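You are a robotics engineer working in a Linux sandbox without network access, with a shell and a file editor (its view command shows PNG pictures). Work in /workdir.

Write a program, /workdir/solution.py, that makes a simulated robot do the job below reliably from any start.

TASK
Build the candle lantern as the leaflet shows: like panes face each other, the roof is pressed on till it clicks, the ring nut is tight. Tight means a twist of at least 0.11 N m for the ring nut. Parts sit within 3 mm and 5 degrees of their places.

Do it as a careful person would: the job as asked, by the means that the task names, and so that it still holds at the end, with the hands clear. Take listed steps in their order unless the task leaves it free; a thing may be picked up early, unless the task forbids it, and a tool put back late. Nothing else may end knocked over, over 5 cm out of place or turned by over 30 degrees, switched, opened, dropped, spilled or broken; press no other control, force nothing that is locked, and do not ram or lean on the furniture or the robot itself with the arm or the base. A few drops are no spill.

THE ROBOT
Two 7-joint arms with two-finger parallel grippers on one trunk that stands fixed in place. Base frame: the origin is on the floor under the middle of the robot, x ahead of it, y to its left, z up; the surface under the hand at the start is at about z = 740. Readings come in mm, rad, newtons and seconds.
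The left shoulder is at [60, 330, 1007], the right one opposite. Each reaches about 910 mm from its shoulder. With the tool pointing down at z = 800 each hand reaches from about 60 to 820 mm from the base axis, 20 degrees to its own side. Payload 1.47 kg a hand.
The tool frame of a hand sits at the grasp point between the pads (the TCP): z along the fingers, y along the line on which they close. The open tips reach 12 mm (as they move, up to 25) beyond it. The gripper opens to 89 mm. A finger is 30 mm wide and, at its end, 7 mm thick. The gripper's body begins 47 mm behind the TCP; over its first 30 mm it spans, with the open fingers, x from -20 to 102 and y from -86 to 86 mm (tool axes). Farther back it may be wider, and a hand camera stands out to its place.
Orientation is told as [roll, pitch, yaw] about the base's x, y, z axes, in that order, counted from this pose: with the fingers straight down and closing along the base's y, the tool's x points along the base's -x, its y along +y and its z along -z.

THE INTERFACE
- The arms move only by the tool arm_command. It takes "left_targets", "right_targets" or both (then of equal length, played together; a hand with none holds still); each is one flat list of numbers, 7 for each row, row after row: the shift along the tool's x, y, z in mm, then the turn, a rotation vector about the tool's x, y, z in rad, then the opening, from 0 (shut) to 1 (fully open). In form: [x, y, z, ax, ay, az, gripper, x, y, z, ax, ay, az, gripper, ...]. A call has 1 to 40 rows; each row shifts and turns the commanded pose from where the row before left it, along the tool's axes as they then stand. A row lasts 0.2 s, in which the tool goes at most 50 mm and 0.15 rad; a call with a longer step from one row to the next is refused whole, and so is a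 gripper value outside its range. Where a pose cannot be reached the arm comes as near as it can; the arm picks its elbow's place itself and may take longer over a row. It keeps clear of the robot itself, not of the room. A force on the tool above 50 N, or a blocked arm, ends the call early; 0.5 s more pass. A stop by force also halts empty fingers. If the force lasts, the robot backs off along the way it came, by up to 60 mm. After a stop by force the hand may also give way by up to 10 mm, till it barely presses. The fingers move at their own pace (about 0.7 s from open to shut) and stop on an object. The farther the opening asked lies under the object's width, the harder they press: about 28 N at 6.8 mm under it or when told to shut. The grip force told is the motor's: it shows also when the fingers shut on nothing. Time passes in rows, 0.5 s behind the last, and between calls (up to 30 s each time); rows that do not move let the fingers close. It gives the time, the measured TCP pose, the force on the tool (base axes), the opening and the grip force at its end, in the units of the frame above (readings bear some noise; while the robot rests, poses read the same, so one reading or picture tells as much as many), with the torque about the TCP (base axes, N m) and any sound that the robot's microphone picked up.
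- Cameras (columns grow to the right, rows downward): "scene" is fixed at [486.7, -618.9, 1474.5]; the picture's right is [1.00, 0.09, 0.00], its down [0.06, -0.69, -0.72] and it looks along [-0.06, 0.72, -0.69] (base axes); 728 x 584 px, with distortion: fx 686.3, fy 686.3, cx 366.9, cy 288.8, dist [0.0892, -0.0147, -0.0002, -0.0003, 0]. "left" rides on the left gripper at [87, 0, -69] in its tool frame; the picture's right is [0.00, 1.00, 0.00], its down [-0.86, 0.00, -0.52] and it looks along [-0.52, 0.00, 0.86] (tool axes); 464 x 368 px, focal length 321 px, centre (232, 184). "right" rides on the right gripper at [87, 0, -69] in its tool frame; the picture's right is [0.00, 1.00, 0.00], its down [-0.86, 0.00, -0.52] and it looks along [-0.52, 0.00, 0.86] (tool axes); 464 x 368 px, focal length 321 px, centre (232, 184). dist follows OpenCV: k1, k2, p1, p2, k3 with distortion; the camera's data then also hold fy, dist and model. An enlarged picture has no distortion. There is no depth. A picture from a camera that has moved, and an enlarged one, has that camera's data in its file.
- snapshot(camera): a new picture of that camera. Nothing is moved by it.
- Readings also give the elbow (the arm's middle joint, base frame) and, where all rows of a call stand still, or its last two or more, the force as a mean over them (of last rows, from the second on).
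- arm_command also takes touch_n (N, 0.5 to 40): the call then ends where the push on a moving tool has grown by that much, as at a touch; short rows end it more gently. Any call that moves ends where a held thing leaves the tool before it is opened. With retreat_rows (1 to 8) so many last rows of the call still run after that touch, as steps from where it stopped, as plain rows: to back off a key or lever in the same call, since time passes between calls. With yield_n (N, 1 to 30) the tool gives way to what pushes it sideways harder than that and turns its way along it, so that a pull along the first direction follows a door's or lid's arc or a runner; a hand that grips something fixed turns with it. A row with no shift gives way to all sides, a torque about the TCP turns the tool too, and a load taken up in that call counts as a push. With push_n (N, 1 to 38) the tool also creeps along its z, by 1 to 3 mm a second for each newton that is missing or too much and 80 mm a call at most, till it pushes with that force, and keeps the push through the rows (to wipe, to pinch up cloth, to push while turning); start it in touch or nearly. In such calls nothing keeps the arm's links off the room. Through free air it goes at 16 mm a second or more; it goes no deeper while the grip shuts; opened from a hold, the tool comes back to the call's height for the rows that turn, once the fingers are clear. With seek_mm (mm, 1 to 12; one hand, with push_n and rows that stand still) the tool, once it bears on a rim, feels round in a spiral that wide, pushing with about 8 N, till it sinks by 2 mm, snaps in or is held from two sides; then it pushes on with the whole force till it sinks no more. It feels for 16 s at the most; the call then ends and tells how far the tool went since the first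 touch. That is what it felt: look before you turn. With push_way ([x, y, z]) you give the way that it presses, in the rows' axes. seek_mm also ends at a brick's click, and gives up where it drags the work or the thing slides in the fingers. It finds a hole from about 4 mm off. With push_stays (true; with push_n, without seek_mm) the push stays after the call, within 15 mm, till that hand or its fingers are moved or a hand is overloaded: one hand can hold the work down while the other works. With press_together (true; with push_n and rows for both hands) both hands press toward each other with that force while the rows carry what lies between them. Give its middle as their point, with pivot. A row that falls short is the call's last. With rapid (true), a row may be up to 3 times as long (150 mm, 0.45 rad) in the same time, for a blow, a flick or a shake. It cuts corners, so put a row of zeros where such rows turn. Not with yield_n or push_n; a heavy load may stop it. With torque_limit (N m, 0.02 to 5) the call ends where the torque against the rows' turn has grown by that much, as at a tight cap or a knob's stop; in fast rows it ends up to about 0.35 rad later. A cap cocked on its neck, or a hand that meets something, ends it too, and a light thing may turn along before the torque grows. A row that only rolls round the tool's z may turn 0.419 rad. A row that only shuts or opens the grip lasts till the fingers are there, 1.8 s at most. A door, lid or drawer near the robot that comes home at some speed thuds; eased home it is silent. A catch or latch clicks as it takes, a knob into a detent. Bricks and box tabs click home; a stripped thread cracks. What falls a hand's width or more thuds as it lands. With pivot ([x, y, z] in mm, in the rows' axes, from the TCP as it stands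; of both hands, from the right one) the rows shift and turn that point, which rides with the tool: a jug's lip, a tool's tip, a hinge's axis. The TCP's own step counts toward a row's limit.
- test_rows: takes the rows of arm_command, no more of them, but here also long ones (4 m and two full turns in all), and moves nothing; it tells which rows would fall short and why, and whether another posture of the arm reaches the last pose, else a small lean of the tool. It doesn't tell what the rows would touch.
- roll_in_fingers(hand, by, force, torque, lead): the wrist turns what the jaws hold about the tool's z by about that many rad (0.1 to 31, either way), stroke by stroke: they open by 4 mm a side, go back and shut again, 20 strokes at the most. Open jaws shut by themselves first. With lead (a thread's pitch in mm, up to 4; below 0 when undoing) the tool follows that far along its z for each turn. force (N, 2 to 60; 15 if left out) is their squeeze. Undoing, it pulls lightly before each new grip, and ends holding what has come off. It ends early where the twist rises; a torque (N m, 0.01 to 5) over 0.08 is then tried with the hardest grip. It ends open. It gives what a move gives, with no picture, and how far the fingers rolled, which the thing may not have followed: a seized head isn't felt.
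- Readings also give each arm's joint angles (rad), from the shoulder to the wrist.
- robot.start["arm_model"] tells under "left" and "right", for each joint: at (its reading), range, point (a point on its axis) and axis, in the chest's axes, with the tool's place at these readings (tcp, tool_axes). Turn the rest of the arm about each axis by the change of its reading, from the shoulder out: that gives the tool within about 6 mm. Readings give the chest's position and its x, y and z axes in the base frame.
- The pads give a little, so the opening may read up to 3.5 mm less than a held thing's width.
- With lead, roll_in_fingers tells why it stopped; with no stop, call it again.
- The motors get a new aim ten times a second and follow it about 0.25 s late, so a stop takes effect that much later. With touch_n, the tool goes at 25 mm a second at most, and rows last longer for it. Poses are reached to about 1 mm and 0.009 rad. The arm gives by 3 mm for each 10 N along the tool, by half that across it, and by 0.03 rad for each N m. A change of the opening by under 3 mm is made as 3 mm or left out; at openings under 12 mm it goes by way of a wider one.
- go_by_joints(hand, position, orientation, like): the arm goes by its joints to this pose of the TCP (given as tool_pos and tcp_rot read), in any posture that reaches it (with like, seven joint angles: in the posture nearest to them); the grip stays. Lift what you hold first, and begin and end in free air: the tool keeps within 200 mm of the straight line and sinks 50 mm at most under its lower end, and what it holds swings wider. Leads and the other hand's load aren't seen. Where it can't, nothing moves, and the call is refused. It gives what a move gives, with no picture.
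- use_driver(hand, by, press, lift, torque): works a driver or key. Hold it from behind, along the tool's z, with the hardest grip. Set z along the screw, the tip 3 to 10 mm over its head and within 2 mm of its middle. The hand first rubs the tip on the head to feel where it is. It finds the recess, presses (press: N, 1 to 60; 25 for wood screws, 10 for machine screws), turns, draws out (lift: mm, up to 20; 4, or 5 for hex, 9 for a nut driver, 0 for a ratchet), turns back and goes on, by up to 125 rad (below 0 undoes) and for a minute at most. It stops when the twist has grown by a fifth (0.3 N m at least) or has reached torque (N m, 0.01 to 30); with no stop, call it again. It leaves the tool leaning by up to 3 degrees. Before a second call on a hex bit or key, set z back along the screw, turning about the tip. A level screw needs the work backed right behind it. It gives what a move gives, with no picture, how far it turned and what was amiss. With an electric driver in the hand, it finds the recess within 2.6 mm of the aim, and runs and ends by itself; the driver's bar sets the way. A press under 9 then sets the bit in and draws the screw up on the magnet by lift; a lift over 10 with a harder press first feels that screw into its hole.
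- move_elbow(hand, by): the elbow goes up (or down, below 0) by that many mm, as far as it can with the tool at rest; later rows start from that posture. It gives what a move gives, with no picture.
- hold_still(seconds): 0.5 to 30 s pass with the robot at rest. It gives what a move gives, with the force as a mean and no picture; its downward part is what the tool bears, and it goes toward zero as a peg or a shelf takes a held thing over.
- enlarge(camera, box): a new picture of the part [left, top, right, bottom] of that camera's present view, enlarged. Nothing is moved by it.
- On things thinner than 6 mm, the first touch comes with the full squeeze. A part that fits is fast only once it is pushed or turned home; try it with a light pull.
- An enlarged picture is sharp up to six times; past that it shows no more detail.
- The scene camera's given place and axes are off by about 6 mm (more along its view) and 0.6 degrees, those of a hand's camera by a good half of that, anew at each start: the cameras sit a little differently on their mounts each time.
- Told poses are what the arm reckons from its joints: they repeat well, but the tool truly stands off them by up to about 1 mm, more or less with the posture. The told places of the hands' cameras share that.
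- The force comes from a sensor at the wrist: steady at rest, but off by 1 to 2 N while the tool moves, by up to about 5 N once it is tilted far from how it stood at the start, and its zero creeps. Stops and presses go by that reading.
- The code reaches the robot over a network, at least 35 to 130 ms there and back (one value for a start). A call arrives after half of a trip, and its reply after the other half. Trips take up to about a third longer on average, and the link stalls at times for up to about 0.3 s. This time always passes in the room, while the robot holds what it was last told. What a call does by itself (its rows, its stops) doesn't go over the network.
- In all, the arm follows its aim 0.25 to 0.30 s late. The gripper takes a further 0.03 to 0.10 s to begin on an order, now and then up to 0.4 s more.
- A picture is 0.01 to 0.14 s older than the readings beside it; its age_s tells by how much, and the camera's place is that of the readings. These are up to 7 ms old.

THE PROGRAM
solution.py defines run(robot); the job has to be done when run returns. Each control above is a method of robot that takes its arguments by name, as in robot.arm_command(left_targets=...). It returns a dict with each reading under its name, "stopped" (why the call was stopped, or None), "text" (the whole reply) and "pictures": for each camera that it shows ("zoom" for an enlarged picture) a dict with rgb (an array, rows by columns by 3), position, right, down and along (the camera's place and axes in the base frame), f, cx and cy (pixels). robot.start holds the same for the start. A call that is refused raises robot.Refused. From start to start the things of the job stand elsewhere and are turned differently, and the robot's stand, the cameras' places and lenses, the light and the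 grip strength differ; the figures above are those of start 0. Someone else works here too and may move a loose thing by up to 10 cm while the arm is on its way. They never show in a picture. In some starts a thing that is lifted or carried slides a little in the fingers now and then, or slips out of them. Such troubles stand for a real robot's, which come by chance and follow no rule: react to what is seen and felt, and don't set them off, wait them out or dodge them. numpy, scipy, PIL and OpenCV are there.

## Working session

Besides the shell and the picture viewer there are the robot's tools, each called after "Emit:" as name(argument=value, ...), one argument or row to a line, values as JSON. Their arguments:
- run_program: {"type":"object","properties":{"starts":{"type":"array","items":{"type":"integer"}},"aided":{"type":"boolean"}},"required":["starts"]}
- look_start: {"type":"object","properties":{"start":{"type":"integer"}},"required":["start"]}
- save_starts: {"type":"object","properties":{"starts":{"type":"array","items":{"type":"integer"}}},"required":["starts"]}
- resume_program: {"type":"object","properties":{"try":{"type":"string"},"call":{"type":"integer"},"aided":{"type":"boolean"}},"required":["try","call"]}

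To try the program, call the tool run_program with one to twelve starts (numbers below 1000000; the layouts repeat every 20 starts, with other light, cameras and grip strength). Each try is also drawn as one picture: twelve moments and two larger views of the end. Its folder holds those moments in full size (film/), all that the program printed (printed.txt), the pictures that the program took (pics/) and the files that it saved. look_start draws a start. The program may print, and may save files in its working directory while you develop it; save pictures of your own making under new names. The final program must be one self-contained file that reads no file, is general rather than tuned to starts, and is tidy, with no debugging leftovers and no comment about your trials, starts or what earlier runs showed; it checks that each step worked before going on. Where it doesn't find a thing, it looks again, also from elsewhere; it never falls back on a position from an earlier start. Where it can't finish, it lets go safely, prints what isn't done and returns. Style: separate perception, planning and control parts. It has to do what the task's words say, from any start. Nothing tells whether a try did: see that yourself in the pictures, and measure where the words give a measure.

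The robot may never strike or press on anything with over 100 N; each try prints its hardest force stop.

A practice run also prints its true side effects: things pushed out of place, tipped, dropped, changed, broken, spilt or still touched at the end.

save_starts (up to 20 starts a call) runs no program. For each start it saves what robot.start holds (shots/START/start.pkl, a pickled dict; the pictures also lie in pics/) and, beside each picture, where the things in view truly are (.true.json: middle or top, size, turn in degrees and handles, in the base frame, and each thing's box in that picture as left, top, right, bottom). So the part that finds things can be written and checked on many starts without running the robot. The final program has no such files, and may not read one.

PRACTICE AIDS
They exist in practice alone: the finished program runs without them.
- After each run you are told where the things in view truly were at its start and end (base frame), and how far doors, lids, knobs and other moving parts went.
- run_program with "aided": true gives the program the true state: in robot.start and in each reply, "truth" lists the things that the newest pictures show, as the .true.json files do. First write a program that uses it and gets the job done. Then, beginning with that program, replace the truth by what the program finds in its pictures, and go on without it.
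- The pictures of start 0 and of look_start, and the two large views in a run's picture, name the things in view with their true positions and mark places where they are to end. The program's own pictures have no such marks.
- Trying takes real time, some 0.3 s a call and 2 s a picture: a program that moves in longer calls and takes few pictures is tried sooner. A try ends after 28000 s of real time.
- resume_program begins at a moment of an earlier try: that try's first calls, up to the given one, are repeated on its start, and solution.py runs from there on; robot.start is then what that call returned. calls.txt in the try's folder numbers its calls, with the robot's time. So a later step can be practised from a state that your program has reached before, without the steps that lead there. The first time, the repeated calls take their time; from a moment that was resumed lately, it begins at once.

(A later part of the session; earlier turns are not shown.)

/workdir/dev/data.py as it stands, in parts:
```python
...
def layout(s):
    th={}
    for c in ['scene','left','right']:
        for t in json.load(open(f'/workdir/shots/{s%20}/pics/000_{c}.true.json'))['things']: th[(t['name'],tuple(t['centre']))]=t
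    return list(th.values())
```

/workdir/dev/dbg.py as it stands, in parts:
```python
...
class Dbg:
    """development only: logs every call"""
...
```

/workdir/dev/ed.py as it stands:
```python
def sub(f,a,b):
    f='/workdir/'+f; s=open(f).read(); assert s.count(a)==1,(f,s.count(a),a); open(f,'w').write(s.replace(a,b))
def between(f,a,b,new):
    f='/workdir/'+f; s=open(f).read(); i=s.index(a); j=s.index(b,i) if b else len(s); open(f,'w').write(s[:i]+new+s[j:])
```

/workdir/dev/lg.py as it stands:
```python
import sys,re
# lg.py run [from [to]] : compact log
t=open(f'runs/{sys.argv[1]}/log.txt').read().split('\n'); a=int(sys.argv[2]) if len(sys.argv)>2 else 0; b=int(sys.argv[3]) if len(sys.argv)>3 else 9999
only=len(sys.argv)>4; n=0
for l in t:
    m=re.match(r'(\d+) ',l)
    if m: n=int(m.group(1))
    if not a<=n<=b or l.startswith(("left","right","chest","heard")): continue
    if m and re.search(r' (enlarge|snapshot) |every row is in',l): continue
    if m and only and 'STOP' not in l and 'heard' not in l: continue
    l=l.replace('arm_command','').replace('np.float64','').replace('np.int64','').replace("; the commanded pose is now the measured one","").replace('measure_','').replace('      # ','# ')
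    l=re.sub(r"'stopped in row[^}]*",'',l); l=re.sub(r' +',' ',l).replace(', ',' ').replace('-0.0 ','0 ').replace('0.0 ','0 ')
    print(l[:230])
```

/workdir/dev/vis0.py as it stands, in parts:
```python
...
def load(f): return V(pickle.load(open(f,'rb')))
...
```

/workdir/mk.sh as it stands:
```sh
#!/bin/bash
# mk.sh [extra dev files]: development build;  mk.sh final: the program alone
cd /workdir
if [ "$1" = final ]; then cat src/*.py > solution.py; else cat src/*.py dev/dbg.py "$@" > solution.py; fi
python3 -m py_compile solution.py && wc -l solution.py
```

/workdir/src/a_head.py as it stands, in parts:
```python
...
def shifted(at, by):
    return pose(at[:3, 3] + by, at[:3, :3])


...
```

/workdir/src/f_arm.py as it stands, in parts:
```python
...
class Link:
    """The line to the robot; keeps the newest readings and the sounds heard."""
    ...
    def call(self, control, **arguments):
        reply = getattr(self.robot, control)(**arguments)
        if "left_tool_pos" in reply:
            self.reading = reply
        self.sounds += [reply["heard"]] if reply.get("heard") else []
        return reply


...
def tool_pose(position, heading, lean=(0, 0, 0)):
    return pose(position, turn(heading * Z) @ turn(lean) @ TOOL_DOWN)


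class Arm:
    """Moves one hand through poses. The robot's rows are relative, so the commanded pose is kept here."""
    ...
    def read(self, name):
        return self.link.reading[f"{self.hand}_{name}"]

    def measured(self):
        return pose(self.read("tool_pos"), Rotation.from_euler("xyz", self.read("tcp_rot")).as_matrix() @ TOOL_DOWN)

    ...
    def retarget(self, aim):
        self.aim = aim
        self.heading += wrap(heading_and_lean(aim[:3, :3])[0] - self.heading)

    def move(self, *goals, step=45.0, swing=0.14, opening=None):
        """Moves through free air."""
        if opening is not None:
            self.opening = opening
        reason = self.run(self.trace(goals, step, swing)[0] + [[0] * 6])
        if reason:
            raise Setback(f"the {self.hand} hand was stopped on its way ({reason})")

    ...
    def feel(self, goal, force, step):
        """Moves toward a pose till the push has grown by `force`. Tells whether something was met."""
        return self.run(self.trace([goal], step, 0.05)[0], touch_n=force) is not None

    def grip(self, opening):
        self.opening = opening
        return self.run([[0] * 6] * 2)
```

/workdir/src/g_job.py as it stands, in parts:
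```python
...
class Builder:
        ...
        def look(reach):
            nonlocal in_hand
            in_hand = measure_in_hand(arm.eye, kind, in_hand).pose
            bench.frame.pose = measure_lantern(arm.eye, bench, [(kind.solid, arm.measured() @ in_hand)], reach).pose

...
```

Emit:
resume_program(
  try="010_start1",
  call=268,
  aided=true,
)

```text
start 1: the program ran to its end; ended at 529 s after 71 calls; force stops 0; side effects: none; picture: runs/013_start1/film.png
truly, at the start (base frame, mm): lantern frame middle [435.0, -139.0, 794.0], turned 112.0 degrees; votive cup middle [336.0, 177.0, 754.0], turned -31.0 degrees; votive candle middle [321.0, 78.0, 767.0], turned -43.0 degrees; orange glass pane middle [424.0, 188.0, 792.0], turned 0.0 degrees; green glass pane middle [424.0, 84.0, 792.0], turned 0.0 degrees; orange glass pane middle [424.0, 136.0, 792.0], turned 0.0 degrees; green glass pane middle [424.0, 32.0, 792.0], turned 0.0 degrees; copper cowl middle [292.0, -8.0, 746.0], turned 16.0 degrees; lantern roof middle [280.0, -227.0, 778.0], turned 4.0 degrees; ring nut middle [445.0, -314.0, 748.0], turned -160.0 degrees; leaflet middle [673.0, -64.0, 873.0], turned -96.0 degrees
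truly, at the end (base frame, mm): lantern frame middle [436.0, -141.0, 794.0], turned 109.0 degrees; green glass pane middle [452.0, -184.0, 798.0], turned -161.0 degrees; orange glass pane middle [393.0, -156.0, 798.0], turned -71.0 degrees; copper cowl middle [437.0, -140.0, 902.0], turned -55.0 degrees; lantern roof middle [436.0, -141.0, 878.0], turned -71.0 degrees; ring nut middle [436.0, -141.0, 930.0], turned 22.0 degrees; leaflet middle [673.0, -64.0, 873.0], turned -96.0 degrees
 [ 435.6 -141.4  956.3] h0.33 F [-0.1, 0.0, 0.5] T [-0.09, 0.17, -0.02] w 5.9  []
turn3 [ 436.  -141.1  956.5] h0.33 F [2.0, -1.3, 0.4] T [-0.17, -0.04, 0.02] w 5.9  []
turn4 [ 435.8 -141.   955.6] h0.33 F [2.3, -1.2, 0.4] T [-0.21, 0.01, 0.01] w 5.9  []
turn5 [ 435.4 -141.4  955.1] h0.33 F [1.5, 0.9, 0.1] T [-0.17, -0.04, 0.01] w 5.9  []
turn6 [ 435.6 -141.9  954.5] h0.33 F [2.2, -1.0, -0.1] T [-0.28, -0.06, 0.0] w 5.9  []
turn7 [ 435.8 -141.1  954.1] h0.33 F [1.6, 2.2, 0.4] T [-0.23, 0.12, 0.01] w 5.9  []
turn8 [ 435.2 -141.4  953. ] h0.33 F [1.1, -0.7, 0.3] T [-0.26, -0.05, 0.02] w 5.9  []
turn9 [ 435.3 -141.1  953. ] h0.33 F [0.6, 1.1, -0.1] T [-0.28, -0.02, 0.01] w 5.9  []
turn10 [ 435.  -141.   952.4] h0.33 F [1.5, 0.6, 0.5] T [-0.22, -0.31, -0.02] w 6.5  []
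turn11 [ 435.5 -141.5  952.3] h0.42 F [-0.6, 1.4, 0.4] T [-0.14, -0.05, -0.11] w 6.5 stopped in row 13 (left hand): the torque grew by the amount asked; the commanded pose is now the measured one []
tight0.05 [ 435.6 -141.4  952.3] h0.41 F [0.5, -0.2, 0.0] T [-0.1, -0.11, -0.11] w 5.9 stopped in row 2 (left hand): the torque grew by the amount asked; the commanded pose is now the measured one []
   still [ 435.6 -141.4  952.3] h0.41 F [0.4, 0.0, 0.1] T [-0.13, -0.1, -0.08] w 5.9  []
tight0.05 [ 435.6 -141.3  952.3] h0.41 F [0.0, 0.4, 0.2] T [-0.03, -0.01, -0.11] w 5.9 stopped in row 3 (left hand): the torque grew by the amount asked; the commanded pose is now the measured one []
   still [ 435.6 -141.3  952.3] h0.41 F [-0.4, 0.4, 0.2] T [-0.03, -0.02, -0.08] w 5.9  []
tight0.05 [ 435.7 -141.2  952.3] h0.40 F [-0.3, 0.8, 0.1] T [0.0, -0.02, -0.11] w 5.9 stopped in row 2 (left hand): the torque grew by the amount asked; the commanded pose is now the measured one []
   still [ 435.7 -141.2  952.3] h0.40 F [-0.3, 0.6, 0.1] T [0.0, -0.06, -0.08] w 5.9  []
tight0.05 [ 435.7 -141.1  952.3] h0.39 F [-0.1, 0.3, 0.2] T [0.05, -0.04, -0.12] w 5.9 stopped in row 3 (left hand): the torque grew by the amount asked; the commanded pose is now the measured one []
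   still [ 435.7 -141.1  952.3] h0.39 F [0.0, 0.1, 0.1] T [0.03, -0.04, -0.1] w 5.9  []
tight0.1 [ 435.7 -141.   952.3] h0.39 F [0.4, -0.1, 0.3] T [0.03, 0.01, -0.12] w 5.9 stopped in row 3 (left hand): the torque grew by the amount asked; the commanded pose is now the measured one []
   still [ 435.7 -141.   952.3] h0.39 F [0.1, 0.1, 0.3] T [0.02, 0.02, -0.1] w 5.9  []
open [ 435.7 -141.   952.3] h0.39 F [0.1, -0.6, 0.4] T [0.09, 0.03, 0.01] w 45.9  []
```

```bash
cd /workdir && grep -n "STOP" runs/013_start1/log.txt | cut -c1-120; tail -18 runs/013_start1/calls.txt; cat > dev/e7.py <<'EOF'
def run(robot):
    robot.start['pictures']=robot.snapshot(camera='left')['pictures']
    link=Link(Dbg(robot)); a=Arm(link,'left'); a.opening=0.0
    def rep(tag,r=None):
        m=a.measured(); print(tag, m[2,3].round(1), 'h%.3f'%a.heading, 'F',a.read('contact_force'),'T',a.read('ft_torque'),'w',a.width, (r or '')[10:60], link.sounds); link.sounds.clear()
    a.grip(46.0); rep('open'); a.run([[0,0,0,0,0,-np.pi/8]]*8+[[0]*6]); a.grip(0.0); rep('regrip')
    r=a.run([[0]*6]*5, push_n=18.0, push_stays=True); rep('push',r)
    for k in range(14):
        r=a.run([[0,0,0,0,0,0.01]]*4+[[0]*6]*2, push_n=18.0, push_stays=True); rep(f'tight{k}',r)
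    a.eye.look()
    a.grip(46.0); rep('open'); a.move(shifted(a.measured(),60*Z)); a.eye.look()
EOF
./mk.sh dev/e7.py
```

```text
56:56 515.3 arm_command {'torque_limit': 0.08} Lx13 [435.5, -141.5, 952.3] [0.026, -0.086, 0.423] F[-0.6, 1.4, 0.4] T[-0
58:58 516.4 arm_command {'torque_limit': 0.05} Lx20 [435.6, -141.4, 952.3] [0.016, -0.086, 0.412] F[0.5, -0.2, 0.0] T[-0
60:60 518.6 arm_command {'torque_limit': 0.05} Lx20 [435.6, -141.3, 952.3] [0.014, -0.086, 0.412] F[0.0, 0.4, 0.2] T[-0.
62:62 520.7 arm_command {'torque_limit': 0.05} Lx20 [435.7, -141.2, 952.3] [0.009, -0.086, 0.403] F[-0.3, 0.8, 0.1] T[0.
64:64 522.9 arm_command {'torque_limit': 0.05} Lx20 [435.7, -141.1, 952.3] [0.007, -0.086, 0.393] F[-0.1, 0.3, 0.2] T[0.
66:66 525.1 arm_command {'torque_limit': 0.1} Lx20 [435.7, -141.0, 952.3] [0.004, -0.085, 0.387] F[0.4, -0.1, 0.3] T[0.0
322 508.7 s arm_command
323 509.8 s arm_command
324 511.2 s arm_command
325 515.3 s arm_command
326 515.4 s snapshot
327 516.4 s arm_command
328 517.6 s hold_still
329 518.6 s arm_command
330 519.8 s hold_still
331 520.7 s arm_command
332 521.9 s hold_still
333 522.9 s arm_command
334 524.1 s hold_still
335 525.1 s arm_command
336 526.3 s hold_still
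337 527.8 s arm_command
338 529.1 s arm_command
339 529.2 s snapshot
1231 solution.py
```

```bash
cd /workdir && python3 - <<'EOF'
exec(open('/workdir/dev/ed.py').read())
sub('dev/e7.py',"a.run([[0,0,0,0,0,-np.pi/8]]*8+[[0]*6]); a.grip(0.0)","a.retarget(a.measured()); g=tool_pose(a.aim[:3,3],a.heading); a.move(g); a.run([[0,0,0,0,0,-np.pi/8]]*8+[[0]*6]); a.grip(0.0)")
EOF
./mk.sh dev/e7.py
```

```text
1231 solution.py
```

Emit:
resume_program(
  try="013_start1",
  call=325,
  aided=true,
)

```text
start 1: the program ran to its end; ended at 553 s after 24 calls; force stops 0; side effects: none; picture: runs/014_start1/film.png
truly, at the start (base frame, mm): lantern frame middle [435.0, -139.0, 794.0], turned 112.0 degrees; votive cup middle [336.0, 177.0, 754.0], turned -31.0 degrees; votive candle middle [321.0, 78.0, 767.0], turned -43.0 degrees; orange glass pane middle [424.0, 188.0, 792.0], turned 0.0 degrees; green glass pane middle [424.0, 84.0, 792.0], turned 0.0 degrees; orange glass pane middle [424.0, 136.0, 792.0], turned 0.0 degrees; green glass pane middle [424.0, 32.0, 792.0], turned 0.0 degrees; copper cowl middle [292.0, -8.0, 746.0], turned 16.0 degrees; lantern roof middle [280.0, -227.0, 778.0], turned 4.0 degrees; ring nut middle [445.0, -314.0, 748.0], turned -160.0 degrees; leaflet middle [673.0, -64.0, 873.0], turned -96.0 degrees
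truly, at the end (base frame, mm): lantern frame middle [439.0, -144.0, 794.0], turned 98.0 degrees; orange glass pane middle [485.0, -138.0, 798.0], turned -82.0 degrees; green glass pane middle [446.0, -189.0, 798.0], turned -172.0 degrees; orange glass pane middle [393.0, -151.0, 798.0], turned -82.0 degrees; copper cowl middle [440.0, -144.0, 902.0], turned -67.0 degrees; lantern roof middle [439.0, -144.0, 878.0], turned -82.0 degrees; ring nut middle [439.0, -144.0, 930.0], turned -6.0 degrees; leaflet middle [673.0, -64.0, 873.0], turned -96.0 degrees
open 952.2 h0.423 F [0.1, -0.2, 0.5] T [0.03, 0.01, 0.0] w 45.9  []
regrip 952.2 h3.567 F [-1.2, 1.3, 0.3] T [0.04, -0.06, -0.01] w 5.9  []
push 952.3 h3.567 F [-5.2, 7.0, 18.1] T [0.24, 0.19, -0.04] w 5.9  []
tight0 952.2 h3.527 F [-3.9, 5.7, 17.3] T [0.21, 0.09, 0.14] w 5.9  []
tight1 952.1 h3.487 F [-4.5, 5.7, 18.7] T [0.3, 0.1, 0.19] w 5.9  []
tight2 952.1 h3.447 F [-2.3, 3.2, 16.9] T [0.27, 0.05, 0.22] w 5.9  []
tight3 952.0 h3.407 F [-2.8, 3.9, 17.9] T [0.21, 0.06, 0.3] w 5.9  []
tight4 952.0 h3.367 F [-2.6, 4.0, 18.0] T [0.22, -0.02, 0.32] w 6.5  []
tight5 951.8 h3.327 F [-3.0, 3.4, 17.9] T [0.28, -0.04, 0.36] w 6.5  []
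tight6 952.0 h3.287 F [-0.6, 1.4, 16.8] T [0.2, -0.02, 0.45] w 6.5  []
tight7 952.0 h3.247 F [-0.9, 3.4, 18.4] T [0.2, 0.0, 0.39] w 6.5  []
tight8 951.9 h3.207 F [-1.4, 2.3, 18.1] T [0.23, 0.0, 0.43] w 6.5  []
tight9 951.9 h3.167 F [0.3, 1.1, 18.8] T [0.21, 0.0, 0.47] w 6.5  []
tight10 951.8 h3.127 F [0.2, 0.5, 17.6] T [0.21, -0.09, 0.43] w 6.5  []
tight11 951.8 h3.087 F [0.3, -1.3, 17.2] T [0.2, -0.02, 0.51] w 6.5  []
tight12 951.7 h3.047 F [-0.2, -1.0, 17.7] T [0.19, 0.0, 0.47] w 6.5  []
tight13 951.7 h3.007 F [-1.4, 1.0, 18.0] T [0.16, 0.02, 0.48] w 6.5  []
open 936.6 h3.007 F [0.0, -0.1, 0.1] T [0.03, -0.01, 0.0] w 45.9  []
```

```bash
cd /workdir && grep -n "test_rows" runs/010_start4/log.txt | tail -8 | cut -c1-420; tail -4 runs/010_start4/log.txt | cut -c1-300; python3 - <<'EOF'
import pickle,glob
f=sorted(glob.glob('runs/010_start6/p*.pkl'))[-6]
d=pickle.load(open(f,'rb')); print(f); print(d['truth'][:3] if isinstance(d['truth'],list) else str(d['truth'])[:1500])
EOF
cat dev/data.py; python3 - <<'EOF'
import sys; sys.path.insert(0,'/workdir/dev')
from data import *
import numpy as np
for s in range(20):
    L=layout(s); print(s, type(L), end=' ') if s==0 else None
    if s==0: print(str(L)[:600])
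EOF
```

```text
167:137  test_rows  Lx8 {'left hand would fall short': 'row 1, 2, 3, 4, 5 (row 1: joint 7 at its end (1 is at the shoulder); short by 3.0 mm and 0.175 rad; another posture of the arm reaches the last pose)'}
169:139  test_rows  Rx4 {'every row is in reach': ''}
170:140  test_rows  Rx5 {'every row is in reach': ''}
204:167  test_rows  Lx4 {'every row is in reach': ''}
205:168  test_rows  Lx3 {'left hand would fall short': "row 1, 2, 3 (row 1: the arm would meet the robot's body; short by 237.0 mm and 0.297 rad; another posture of the arm reaches the last pose)"}
206:169  test_rows  Lx7 {'left hand would fall short': "row 2, 3, 4, 5, 6, 7 (row 2: the arm would meet the robot's body; short by 81.0 mm and 0.611 rad; another posture of the arm reaches the last pose)"}
207:170  test_rows  Rx4 {'every row is in reach': ''}
208:171  test_rows  Rx5 {'every row is in reach': ''}
      # ['File "solution.py", line 1051, in take', 'File "solution.py", line 1000, in travel', 'File "solution.py", line 958, in move'] <run_path>.Setback: the right hand was stopped on its way (the arm fell short)
173  snapshot {'camera': 'left'}
174  snapshot {'camera': 'right'}
175  snapshot {'camera': 'scene'}
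runs/010_start6/p075.pkl
[{'name': 'lantern frame', 'centre': [443.0, -34.0, 794.0], 'size': [110.0, 110.0, 108.0], 'yaw': 170.0, 'tilt': 0, 'foot_top_z': [740.0, 848.0]}, {'name': 'votive cup', 'centre': [443.0, -34.0, 760.0], 'size': [40.0, 40.0, 28.0], 'yaw': -118.0, 'tilt': 0, 'foot_top_z': [746.0, 774.0]}, {'name': 'votive candle', 'centre': [444.0, -34.0, 776.0], 'size': [34.0, 34.0, 54.0], 'yaw': 2.0, 'tilt': 0, 'foot_top_z': [749.0, 803.0]}]
import glob,pickle,cv2,numpy as np,json,os
def shots(run):
    """records of a run: reading, truth, args, pic (with rgb), n"""
    P=sorted(glob.glob(run+'/p[0-9][0-9][0-9]*.pkl'),key=lambda f:int(os.path.basename(f)[1:-4])); I=sorted([f for f in glob.glob(run+'/pics/*.png') if not os.path.basename(f).startswith('000_')],key=lambda f:int(os.path.basename(f).split('_')[0]))
    I=I[len(I)-len(P):]; out=[]
    for p,i in zip(P,I):
        d=pickle.load(open(p,'rb')); d['pic']['rgb']=cv2.imread(i)[:,:,::-1].copy(); d['n']=int(os.path.basename(p)[1:-4]); d['file']=i; out.append(d)
    return out
def layout(s):
    th={}
    for c in ['scene','left','right']:
        for t in json.load(open(f'/workdir/shots/{s%20}/pics/000_{c}.true.json'))['things']: th[(t['name'],tuple(t['centre']))]=t
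    return list(th.values())
0 <class 'list'> [{'name': 'lantern frame', 'centre': [506.0, 11.0, 794.0], 'size': [110.0, 110.0, 108.0], 'yaw': 123.0, 'tilt': 0, 'foot_top_z': [740.0, 848.0], 'box': [294, 63, 453, 221]}, {'name': 'votive cup', 'centre': [387.0, 96.0, 754.0], 'size': [40.0, 40.0, 28.0], 'yaw': -173.0, 'tilt': 0, 'foot_top_z': [740.0, 768.0], 'box': [433, 0, 464, 45]}, {'name': 'votive candle', 'centre': [357.0, 21.0, 767.0], 'size': [34.0, 34.0, 54.0], 'yaw': 155.0, 'tilt': 0, 'foot_top_z': [740.0, 794.0], 'box': [375, 0, 426, 10]}, {'name': 'orange glass pane', 'centre': [474.0, 288.0, 792.0], 'size': [81.0, 3.0, 93.0], 'y
```

```bash
cd /workdir && sed -n 196,212p runs/010_start4/log.txt | cut -c1-260; python3 - <<'EOF'
import sys,pickle; sys.path.insert(0,'/workdir/dev')
from data import *
import numpy as np
np.set_printoptions(precision=3,suppress=True,linewidth=160)
st=pickle.load(open('shots/0/start.pkl','rb'))
for h in ('left','right'):
    m=st['arm_model'][h]; print(h,{k:(np.array(v).round(3).tolist()) for k,v in m.items()})
for s in range(20):
    L=layout(s); st=pickle.load(open(f'shots/{s}/start.pkl','rb')); c=np.array(st['chest position'])
    o=[]
    for nm in ('frame','cup','candle','roof','cowl','nut','pane'):
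        T=[t for t in L if nm in t['name'] and not(nm=='candle' and 'lantern' in t['name'])]
        if not T: o.append(nm+' ?'); continue
        d=[[np.hypot(t['centre'][0]-60,t['centre'][1]-sy*330) for sy in(1,-1)] for t in T]; d=np.max(d,0)
        o.append(f"{nm[:3]} {d[0]:.0f}/{d[1]:.0f}")
    print(s,' '.join(o))
EOF
```

```text
161 211.9 arm_command {'touch_n': 4.0} Rx8 [411.7, 48.7, 933.2] [0.005, 0.004, -1.991] F[0.5, 0.2, 0.0] T[-0.06, 0.03, -0.01] w2.8/25.4 q7 -0.421
162 217.0 arm_command {'touch_n': 8.0} Rx22 [412.2, 48.2, 847.1] [0.005, 0.002, -1.991] F[0.2, 0.1, -0.2] T[-0.01, 0.02, 0.0] w2.8/24.7 q7 -0.483
163 219.3 arm_command {'touch_n': 5.0} Rx10 [412.9, 49.2, 843.6] [0.005, 0.002, -1.991] F[0.1, 0.1, 0.8] T[-0.09, 0.03, 0.01] w2.8/24.8 q7 -0.485 STOP stopped in row 8 (right hand): the force on the tool changed by as much as was asked; the commanded pose now 
      # contact green pane True [ 0.45 45.2  13.31]
164 220.6 arm_command  Rx2 [412.3, 48.1, 843.4] [0.005, 0.002, -1.991] F[0.2, 0.1, 0.3] T[-0.03, 0.04, 0.0] w16.8/0.0 q7 -0.485
165 221.8 arm_command  Rx3 [412.4, 48.8, 913.6] [0.005, 0.002, -1.991] F[0.4, 0.2, 0.1] T[-0.03, 0.06, 0.0] w16.8/0.1 q7 -0.424
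      # ===== green pane
166 225.8 arm_command  Rx17 [337.9, -470.4, 1019.1] [0.0, 0.249, -0.604] F[-0.1, 0.4, 0.4] T[-0.06, -0.03, 0.0] w16.8/0.1 q7 -2.211
167  test_rows  Lx4 {'every row is in reach': ''}
168  test_rows  Lx3 {'left hand would fall short': "row 1, 2, 3 (row 1: the arm would meet the robot's body; short by 237.0 mm and 0.297 rad; another posture of the arm reaches the last pose)"}
169  test_rows  Lx7 {'left hand would fall short': "row 2, 3, 4, 5, 6, 7 (row 2: the arm would meet the robot's body; short by 81.0 mm and 0.611 rad; another posture of the arm reaches the last pose)"}
170  test_rows  Rx4 {'every row is in reach': ''}
171  test_rows  Rx5 {'every row is in reach': ''}
172 231.7 arm_command  Rx21 [469.8, 202.5, 1019.1] [0.005, 0.0, -0.013] F[0.0, 0.4, 0.4] T[-0.05, 0.01, -0.01] w88.8/0.1 q7 -2.253 {'right hand out of reach, approached as far as the arm can': 'row 17 (row 17: the arm is stretched; short by 12.0 mm and 0.017 r
      # ['File "solution.py", line 1051, in take', 'File "solution.py", line 1000, in travel', 'File "solution.py", line 958, in move'] <run_path>.Setback: the right hand was stopped on its way (the arm fell short)
173  snapshot {'camera': 'left'}
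174  snapshot {'camera': 'right'}Traceback (most recent call last):
  File "<stdin>", line 7, in <module>
numpy._core._exceptions._UFuncOutputCastingError: Cannot cast ufunc 'multiply' output from dtype('float64') to dtype('bool') with casting rule 'same_kind'
```

```bash
cd /workdir && python3 - <<'EOF'
import sys,pickle,glob; sys.path.insert(0,'/workdir/dev')
from data import *
import numpy as np
np.set_printoptions(precision=3,suppress=True,linewidth=160)
st=pickle.load(open('shots/0/start.pkl','rb'))
m=st['arm_model']['left']; print({k:(np.array(v,float).round(3).tolist()) for k,v in m.items() if not isinstance(v,(str,bool))})
last=None
for f in sorted(glob.glob('runs/010_start4/p*.pkl')):
    r=pickle.load(open(f,'rb'))['reading']; t=(tuple(np.round(r['left_tool_pos'],-1)))
    if t!=last: print(f[-7:-4],r['left_tool_pos'],r['left_tcp_rot'][2],r['left_joint angles'],r['left_elbow'])
    last=t
for s in range(20):
    L=layout(s); o=[]
    for nm in ('frame','cup','candle','roof','cowl','nut','pane'):
        T=[t for t in L if nm in t['name']]
        if not T: o.append(nm+' ?'); continue
        d=[[np.hypot(t['centre'][0]-60,t['centre'][1]-sy*330) for sy in(1,-1)] for t in T]; d=np.max(d,0)
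        o.append(f"{nm[:3]} {d[0]:.0f}/{d[1]:.0f}")
    print(s,' '.join(o))
EOF
```

```text
{'at': [0.686, -0.27, -0.252, 2.128, -0.069, 1.275, -2.678], 'range': [[-3.054, 3.054], [-2.025, 2.059], [-3.054, 3.054], [-0.052, 3.159], [-3.054, 3.054], [-1.658, 3.107], [-3.054, 3.054]], 'point': [[60.0, 330.0, 0.0], [60.0, 330.0, 0.0], [-0.5, 379.6, 282.4], [45.7, 358.6, 295.9], [361.3, 206.8, 270.4], [361.3, 206.8, 270.4], [429.3, 172.8, 173.4]], 'axis': [[0.0, 0.0, -1.0], [0.634, 0.774, 0.0], [0.206, -0.169, -0.964], [0.428, 0.901, -0.066], [-0.856, 0.428, 0.291], [0.447, 0.894, -0.0], [-0.0, 0.0, 1.0]], 'slides': [0.0, 0.0, 0.0, 0.0, 0.0, 0.0, 0.0], 'tcp': [429.3, 172.7, 23.6], 'tool_axes': [[-1.0, -0.0, -0.0], [-0.0, 1.0, -0.0], [0.0, -0.0, -1.0]]}
002 [340.1, 469.7, 1020.1] 0.6 [-1.134, -0.414, 0.545, 2.197, 0.194, 1.562, 3.061] [52.0, 248.9, 1292.8]
014 [370.0, 329.3, 1120.4] 0.131 [-0.969, -0.466, 0.698, 1.887, 0.246, 1.874, 2.953] [34.0, 232.2, 1287.0]
016 [369.6, 129.4, 1120.1] -0.002 [-1.381, -0.958, 1.011, 1.653, 0.782, 2.224, 2.882] [61.0, 102.1, 1198.0]
019 [340.0, 470.0, 1020.2] 0.599 [-1.78, -0.75, 0.956, 2.168, 0.492, 1.714, 2.704] [139.0, 165.1, 1242.0]
054 [293.4, 149.4, 878.3] 0.003 [-0.775, -1.557, 1.143, 2.644, 1.187, 1.758, 2.827] [-115.9, 91.1, 1033.1]
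059 [456.0, 28.7, 928.9] -0.426 [-1.283, -1.161, 1.384, 1.908, 1.133, 1.6, 2.621] [34.1, 61.0, 1133.0]
062 [455.3, 28.8, 842.3] -0.424 [-1.281, -1.255, 1.534, 2.002, 1.276, 1.477, 2.585] [30.8, 49.0, 1100.0]
082 [473.5, 266.9, 919.8] -0.002 [-1.52, -1.138, 1.279, 2.218, 1.065, 1.527, 2.491] [97.2, 67.9, 1144.1]
087 [436.1, -12.8, 965.0] -0.419 [-1.248, -1.155, 1.332, 1.801, 1.119, 1.689, 2.737] [24.9, 64.1, 1137.0]
090 [435.8, -12.5, 951.5] -0.428 [-1.241, -1.168, 1.349, 1.827, 1.133, 1.667, 2.721] [23.1, 63.0, 1132.0]
109 [473.2, 318.3, 919.5] -0.004 [-1.623, -1.115, 1.278, 2.231, 1.038, 1.508, 2.375] [124.1, 77.0, 1150.0]
114 [472.8, 71.6, 965.4] -0.422 [-1.354, -1.126, 1.311, 1.887, 1.077, 1.662, 2.539] [54.0, 67.0, 1146.0]
117 [472.8, 71.6, 953.2] -0.422 [-1.349, -1.136, 1.33, 1.909, 1.093, 1.641, 2.534] [52.0, 64.9, 1141.9]
142 [339.0, 468.3, 1022.2] 0.599 [-1.878, -0.859, 0.977, 2.157, 0.56, 1.78, 2.615] [162.9, 150.1, 1221.0]
0 fra 548/561 cup 402/537 can 429/460 roo 619/436 cow 509/358 nut 574/280 pan 459/744
1 fra 600/421 cup 316/577 can 363/484 roo 599/243 cow 410/397 nut 750/385 pan 470/633
2 fra 633/663 cup 468/870 can 415/441 roo 662/449 cow 509/588 nut 430/552 pan 487/813
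3 fra 629/594 cup 573/743 can 598/373 roo 484/470 cow 692/442 nut 785/438 pan 526/733
4 fra 496/534 cup 647/517 can 296/534 roo 565/338 cow 717/376 nut 413/442 pan 459/744
5 fra 398/502 cup 520/934 can 520/790 roo 499/353 cow 562/470 nut 580/675 pan 440/786
6 fra 528/484 cup 357/519 can 333/707 roo 703/410 cow 773/312 nut 245/521 pan 440/675
7 fra 508/665 cup 433/511 can 246/706 roo 591/531 cow 378/592 nut 441/378 pan 425/829
8 fra 534/647 cup 349/775 can 367/669 roo 676/607 cow 388/538 nut 512/456 pan 474/855
9 fra 448/633 cup 429/869 can 368/731 roo 587/541 cow 451/433 nut 699/447 pan 474/855
10 fra 479/384 cup 663/266 can 537/473 roo 752/521 cow 588/326 nut 737/413 pan 440/675
11 fra 545/522 cup 392/473 can 324/692 roo 820/355 cow 585/338 nut 580/224 pan 440/675
12 fra 594/743 cup 635/897 can 344/726 roo 769/671 cow 523/433 nut 597/497 pan 523/883
13 fra 599/575 cup 431/462 can 288/654 roo 779/529 cow 611/398 nut 728/385 pan 526/733
14 fra 502/538 cup 336/601 can 576/710 roo 616/370 cow 439/431 nut 638/539 pan 440/786
15 fra 513/609 cup 421/460 can 336/739 roo 627/550 cow 567/397 nut 637/262 pan 440/786
16 fra 600/587 cup 601/385 can 385/576 roo 750/509 cow 409/483 nut 643/262 pan 483/703
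17 fra 510/599 cup 309/703 can 568/798 roo 697/529 cow 478/359 nut 404/529 pan 440/786
18 fra 507/425 cup 321/504 can 261/713 roo 761/436 cow 555/288 nut 492/566 pan 414/717
19 fra 617/414 cup 355/757 can 360/389 roo 690/240 cow 490/479 nut 565/316 pan 440/675
```

```bash
cd /workdir && python3 - <<'EOF'
import sys,pickle,glob; sys.path.insert(0,'/workdir/dev')
import numpy as np
np.set_printoptions(precision=2,suppress=True,linewidth=160)
st=pickle.load(open('shots/0/start.pkl','rb'))
m=st['arm_model']['right']; print({k:(np.array(m[k],float).round(2).tolist()) for k in ('at','range','point','axis')})
for s in range(20):
    st=pickle.load(open(f'shots/{s}/start.pkl','rb')); print(s,np.array(st['left_joint angles']),np.array(st['right_joint angles']),np.round(st['left_tool_pos']),np.round(st['right_tool_pos']))
for run in ('010_start1','010_start0'):
  for h in ('left','right'):
    seen=[]
    for f in sorted(glob.glob(f'runs/{run}/p*.pkl')):
        r=pickle.load(open(f,'rb'))['reading']
        if abs(abs(r[h+'_tool_pos'][1])-470)<5 and (not seen or np.abs(np.array(r[h+'_joint angles'])-seen[-1]).max()>.1): seen.append(np.array(r[h+'_joint angles'])); print(run,h,seen[-1],r[h+'_elbow'])
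EOF
```

```text
{'at': [1.52, -0.34, -0.91, 1.98, -0.27, 1.39, -2.45], 'range': [[-3.05, 3.05], [-2.02, 2.06], [-3.05, 3.05], [-0.05, 3.16], [-3.05, 3.05], [-1.66, 3.11], [-3.05, 3.05]], 'point': [[60.0, -330.0, 0.0], [60.0, -330.0, 0.0], [54.7, -428.4, 275.9], [97.6, -400.1, 286.8], [380.8, -192.9, 298.7], [380.8, -192.9, 298.7], [439.5, -144.5, 201.8]], 'axis': [[0.0, 0.0, 1.0], [-1.0, 0.05, 0.0], [-0.02, -0.34, 0.94], [-0.58, 0.77, 0.26], [0.76, 0.63, -0.18], [-0.64, 0.77, -0.0], [0.0, -0.0, -1.0]]}
0 [ 0.69 -0.27 -0.25  2.13 -0.07  1.28 -2.68] [ 1.52 -0.34 -0.91  1.98 -0.27  1.39 -2.45] [ 429.  173. 1030.] [ 440. -144. 1059.]
1 [ 0.7  -0.18 -0.22  2.08 -0.04  1.24 -2.65] [ 1.44 -0.77 -0.82  2.   -0.54  1.71 -2.44] [ 440.  142. 1018.] [ 410. -280. 1108.]
2 [ 1.18 -0.41 -0.75  2.05 -0.28  1.41 -2.63] [ 1.03 -0.38 -0.36  2.01 -0.13  1.49 -2.43] [ 443.  228. 1062.] [ 371. -126. 1100.]
3 [ 0.67 -0.33 -0.27  2.24 -0.09  1.23 -2.7 ] [ 1.12 -0.52 -0.44  2.08 -0.21  1.54 -2.4 ] [ 418.  198. 1011.] [ 356. -163. 1103.]
4 [-0.54 -0.27 -0.32  2.16 -0.09  1.24  2.32] [ 0.81 -0.28 -0.15  1.96 -0.04  1.46 -2.47] [ 310.  643. 1018.] [ 379.  -96. 1094.]
5 [ 1.26 -0.7  -0.69  2.11 -0.43  1.61 -2.46] [ 0.63 -0.17  0.07  1.87  0.01  1.43 -2.45] [ 386.  254. 1092.] [ 388.  -54. 1088.]
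6 [ 1.43 -0.75 -0.81  2.16 -0.52  1.55 -2.35] [ 0.65 -0.12 -0.14  2.04 -0.02  1.23 -2.63] [ 398.  236. 1059.] [ 448. -118. 1015.]
7 [-1.16 -0.38  0.65  2.    0.23  1.45  2.58] [ 0.53  0.15  0.17  1.59 -0.03  1.41 -2.44] [ 430.  467. 1080.] [ 463.    1. 1062.]
8 [-1.36 -0.53  0.95  2.04  0.43  1.45  2.61] [ 0.48 -0.02  0.09  1.92  0.    1.24 -2.57] [ 458.  390. 1055.] [ 457.  -74. 1018.]
9 [-1.62 -0.29  0.44  1.98  0.13  1.44  1.92] [ 0.64 -0.14  0.07  1.84  0.01  1.44 -2.44] [ 240.  688. 1083.] [ 390.  -44. 1091.]
10 [ 1.06 -0.35 -0.37  2.02 -0.12  1.45 -2.42] [ 1.34 -0.66 -0.8   2.21 -0.46  1.44 -2.41] [ 375.  112. 1088.] [ 402. -229. 1039.]
11 [ 0.66 -0.35 -0.28  2.24 -0.1   1.24 -2.71] [ 1.46 -0.46 -0.84  2.01 -0.34  1.46 -2.44] [ 417.  202. 1013.] [ 427. -178. 1071.]
12 [-1.16 -0.18  0.81  1.97  0.13  1.3   2.75] [ 0.5   0.12  0.19  1.61 -0.02  1.41 -2.45] [ 487.  452. 1036.] [ 463.  -10. 1067.]
13 [ 0.64 -0.41 -0.27  2.08 -0.1   1.46 -2.74] [ 1.44 -0.41 -0.9   2.19 -0.34  1.24 -2.44] [ 404.  223. 1089.] [ 430. -170.  998.]
14 [ 1.2  -0.46 -0.9   2.13 -0.37  1.33 -2.69] [ 1.46 -0.32 -0.87  2.01 -0.25  1.35 -2.48] [ 457.  277. 1025.] [ 440. -144. 1047.]
15 [ 0.79 -0.51 -0.67  2.29 -0.32  1.27 -2.86] [ 0.66 -0.13  0.06  1.89  0.01  1.38 -2.42] [ 423.  334. 1006.] [ 390.  -38. 1070.]
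16 [ 1.09 -0.51 -0.42  2.1  -0.2   1.51 -2.41] [ 0.82 -0.15 -0.31  2.06 -0.05  1.22 -2.62] [ 358.  160. 1094.] [ 444. -127. 1013.]
17 [ 1.43 -0.7  -0.85  2.21 -0.51  1.45 -2.36] [ 0.47 -0.04  0.09  1.85  0.    1.33 -2.59] [ 404.  225. 1033.] [ 455.  -83. 1050.]
18 [ 0.93 -0.49 -0.3   2.12 -0.14  1.5  -2.48] [ 1.47 -0.43 -0.86  2.   -0.33  1.44 -2.44] [ 356.  162. 1093.] [ 431. -169. 1068.]
19 [ 0.88 -0.29 -0.21  2.06 -0.06  1.36 -2.45] [ 1.29 -0.75 -0.74  2.23 -0.48  1.52 -2.42] [ 380.   97. 1060.] [ 387. -254. 1053.]
010_start1 left [ 0.31 -0.45 -0.65  2.2  -0.19  1.56 -2.78] [-16.9, 388.0, 1289.0]
010_start1 right [ 1.01 -0.98 -1.01  2.15 -0.59  1.81 -2.29] [-23.9, -545.9, 1193.0]
010_start1 right [ 1.18 -1.2  -0.99  2.13 -0.71  1.96 -2.12] [-1.0, -589.1, 1140.0]
010_start0 left [ 0.32 -0.47 -0.66  2.2  -0.2   1.56 -2.77] [-19.9, 390.1, 1287.0]
010_start0 right [ 0.91 -0.85 -0.99  2.16 -0.51  1.73 -2.39] [-29.9, -516.0, 1221.0]
010_start0 right [ 2.54  0.35 -3.05  2.21  0.06  1.53 -3.06] [19.9, -296.0, 1300.2]
```

```bash
cd /workdir && cat > dev/e8.py <<'EOF'
def run(robot):
    robot.start['pictures']=robot.snapshot(camera='left')['pictures']
    link=Link(Dbg(robot)); a=Arm(link,'left'); a.opening=0.0
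    c=shifted(a.measured(),(0.3,0,0))
    def rep(tag,r=None):
        m=a.measured(); print(tag, (m[:3,3]-c[:3,3]).round(1), 'F',a.read('contact_force'), (r or '') if not isinstance(r,str) else r[:100], link.sounds); link.sounds.clear()
    for d in ((0,3.2),(0,-3.2),(0,2.4),(0,-2.4),(0,1.7),(0,-1.7),(1.7,0),(-1.7,0),(0,1),(0,-1),(0,0)):
        a.move(shifted(a.aim,6*Z)); g=shifted(c,(*d,5)); a.move(g); p=(a.measured()[:2,3]-c[:2,3]).round(1)
        a.feel(shifted(g,-9*Z),3.0,0.7); a.grip(0.0); rep(f'{p}')
    a.move(shifted(a.aim,6*Z)); g=shifted(c,(0,3,3)); a.move(g)
    r=a.run([[0]*6]*5,push_n=6.0,seek_mm=4.0); rep('seek',r); print({k:v for k,v in link.reading.items() if not k.startswith(('left_','right_','chest')) and k not in('text','truth','pictures')})
    r=link.call('go_by_joints',hand='right',position=[340,-470,1020],orientation=[0,0.25,-0.6],like=[0.8,-0.72,-0.9,2.18,-0.42,1.66,-2.47]); print(r['right_joint angles'],r['right_elbow'],r['right_tool_pos'],r['right_tcp_rot'],r['t'])
EOF
./mk.sh dev/e8.py
```

```text
1232 solution.py
```

Emit:
resume_program(
  try="010_start1",
  call=268,
  aided=false,
)

```text
start 1: the program ran to its end; ended at 479 s after 49 calls; force stops 0; side effects: lantern nut is still touched; picture: runs/015_start1/film.png
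truly, at the start (base frame, mm): lantern frame middle [435.0, -139.0, 794.0], turned 112.0 degrees; votive cup middle [336.0, 177.0, 754.0], turned -31.0 degrees; votive candle middle [321.0, 78.0, 767.0], turned -43.0 degrees; orange glass pane middle [424.0, 188.0, 792.0], turned 0.0 degrees; green glass pane middle [424.0, 84.0, 792.0], turned 0.0 degrees; orange glass pane middle [424.0, 136.0, 792.0], turned 0.0 degrees; green glass pane middle [424.0, 32.0, 792.0], turned 0.0 degrees; copper cowl middle [292.0, -8.0, 746.0], turned 16.0 degrees; lantern roof middle [280.0, -227.0, 778.0], turned 4.0 degrees; ring nut middle [445.0, -314.0, 748.0], turned -160.0 degrees; leaflet middle [673.0, -64.0, 873.0], turned -96.0 degrees
truly, at the end (base frame, mm): lantern frame middle [432.0, -137.0, 794.0], turned 115.0 degrees; orange glass pane middle [473.0, -119.0, 799.0], turned -65.0 degrees; green glass pane middle [451.0, -179.0, 799.0], turned -155.0 degrees; orange glass pane middle [390.0, -156.0, 799.0], turned -65.0 degrees; copper cowl middle [432.0, -138.0, 902.0], turned -49.0 degrees; lantern roof middle [432.0, -137.0, 878.0], turned -65.0 degrees; ring nut middle [432.0, -138.0, 936.0], turned 17.0 degrees; leaflet middle [673.0, -64.0, 873.0], turned -96.0 degrees
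[0.7 3.2] [ 2.4  3.7 -0.6] F [1.8, 1.6, 0.5]  []
[-1.8 -3.7] [-2.  -3.8  1.4] F [-0.2, -0.1, 0.8]  []
[-0.1  2.6] [0.1 2.6 1.3] F [-0.5, 0.2, 0.3]  []
[ 0.3 -2.8] [ 0.3 -2.7  1.6] F [0.0, -0.2, 1.1]  []
[0.1 1.4] [0.2 1.3 1.4] F [-0.1, -0.3, 0.7]  []
[-0.1 -1.2] [-0.1 -1.5  1.5] F [-0.3, -0.3, 0.4]  []
[ 1.6 -0.1] [ 1.7 -0.6  1.5] F [-0.1, -0.8, 0.3]  []
[-1.6  0.5] [-1.5  0.3  1.4] F [-0.3, -0.4, 0.5]  []
[0.5 1.4] [-0.2  1.8  1.5] F [0.1, -0.1, 0.5]  []
[-0.7 -1.8] [-0.6 -1.6  1.3] F [-0.2, -0.1, 0.6]  []
[0.6 0. ] [ 0.4 -0.4  1.3] F [-0.1, -0.3, 0.5]  []
seek [-2.2  3.8 -0.5] F [-5.8, 3.0, 8.3]  []
{'stopped': None, 't': 477.7, "left joints allow a turn about the tool's z of": [4.712, -1.745], 'the left tool went since the first touch': [-2.7, 0.4, 0.0]}
[0.768, -0.721, -0.944, 2.178, -0.419, 1.66, -2.508] [-33.1, -478.8, 1247.9] [339.7, -469.9, 1019.9] [0.002, 0.252, -0.602] 479.2
```

```bash
cd /workdir && python3 dev/lg.py 015_start1 2 10 | cut -c1-150
```

```text
2 396.6 Lx2 [436.0 -138.1 962.5] [-0.002 0.007 -2.815] F[-0.6 -0.1 0.2] T[0.01 -0.1 0.0] w5.9/27.6 q7 1.36
3 399.1 {'touch_n': 3.0} Lx13 [437.8 -137.6 957.2] [-0.004 0.005 -2.812] F[1.8 1.6 0.6] T[-0.02 0.07 -0.01] w5.9/27.5 q7 1.361 STOP stopped in row 9 (
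4 400.1 Lx2 [437.7 -137.6 957.2] [-0.005 0.007 -2.812] F[1.8 1.6 0.5] T[-0.04 0.05 -0.01] w5.9/27.1 q7 1.361
5 401.2 Lx2 [435.4 -138.6 964.2] [-0.002 0.007 -2.815] F[-1.1 -0.2 0.9] T[-0.01 -0.16 -0.01] w5.9/27.4 q7 1.36
6 402.3 Lx2 [433.5 -145.0 963.0] [0 0.005 -2.813] F[0 -0.3 0.3] T[0.04 0 0.0] w5.9/27.3 q7 1.37
7 405.0 {'touch_n': 3.0} Lx13 [433.3 -145.1 959.2] [0 0.005 -2.813] F[-0.2 -0.1 1.2] T[0 -0.05 0.0] w5.9/27.2 q7 1.372 STOP stopped in row 10 (left ha
8 406.1 Lx2 [433.3 -145.1 959.2] [0 0.005 -2.813] F[-0.2 -0.1 0.8] T[0 -0.04 0.01] w5.9/27.4 q7 1.372
9 407.2 Lx2 [433.0 -145.1 965.1] [0 0.005 -2.813] F[-0.1 -0.5 0.4] T[0.08 -0.02 0.01] w5.9/27.8 q7 1.37
10 408.2 Lx2 [435.2 -138.7 962.7] [-0.003 0.012 -2.814] F[-0.4 -0.4 0.5] T[0.06 -0.06 0.0] w5.9/27.5 q7 1.365
```

```bash
cd /workdir && grep -h -o "STOP [^{]*" runs/0{06,07,08,09,10}*/log.txt | sed 's/row [0-9]*/row N/; s/(left hand)\|(right hand)//' | sort | uniq -c | sort -rn | cut -c1-220 | head; grep -h -o "'heard': '[^']*'" runs/*/log.txt | sort | uniq -c; grep -h "fit measure" runs/010*/log.txt | awk '{print $3,$4,$5}' | sed 's/ q/ /' | awk '{k=$1" "$2; n[k]++; s[k]=s[k]" "$3} END{for(k in n) print k":"s[k]}' | cut -c1-260; cat dev/ed.py
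```

```text
     62 STOP stopped in row N : the force on the tool changed by as much as was asked; the commanded pose now lies on the row's line, as far along as the tool got 
      1 STOP stopped in row N : the held thing left the tool; the commanded pose is now the measured one 
      5 'heard': 'snap'
      2 'heard': 'thud'
measure_on_table copper: 0.98
measure_on_table brass: 0.99 0.99 0.96 0.99 0.99
measure_in_hand orange: 0.76 0.78 0.94 0.92 0.71 0.66 0.91 0.93 0.86 0.81 0.78 0.85 0.83 0.80
measure_in_hand brass: 0.99 1.00 1.00 1.00 0.95 0.98 1.00 0.92 0.99 0.95 0.98
measure_on_table orange: 0.98 0.99 0.96 0.98 0.99 0.98 0.98
measure_in_hand pale: 0.96 0.94 0.94 0.95 0.96 0.92 0.96 0.94
measure_on_table pale: 0.94 1.00 0.98 0.99
measure_on_table green: 0.97 0.98 0.99 0.95 0.98
measure_in_hand copper: 1.00 1.00
measure_in_hand dark: 0.33 0.34 0.81 0.85
measure_on_table dark: 1.00 1.00
measure_in_hand green: 0.77 0.81 0.90 0.82 0.75 0.80 0.73 0.94 0.61 0.59
measure_lantern dark: 0.89 1.00 0.88 0.97 0.92 0.93 0.90 0.88 0.90 0.89 0.79 0.78 0.99 0.97 0.83 0.99 0.96 0.92 0.93 0.95 0.83 0.82 0.88 0.86 0.80 0.77 0.99 0.99 0.98 0.98 0.79 0.78 0.78 0.90 0.85 0.84 0.84 0.81 0.88 0.87 0.78 0.81 0.87 0.98 0.90 0.94 0.89 0.8
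def sub(f,a,b):
    f='/workdir/'+f; s=open(f).read(); assert s.count(a)==1,(f,s.count(a),a); open(f,'w').write(s.replace(a,b))
def between(f,a,b,new):
    f='/workdir/'+f; s=open(f).read(); i=s.index(a); j=s.index(b,i) if b else len(s); open(f,'w').write(s[:i]+new+s[j:])
```

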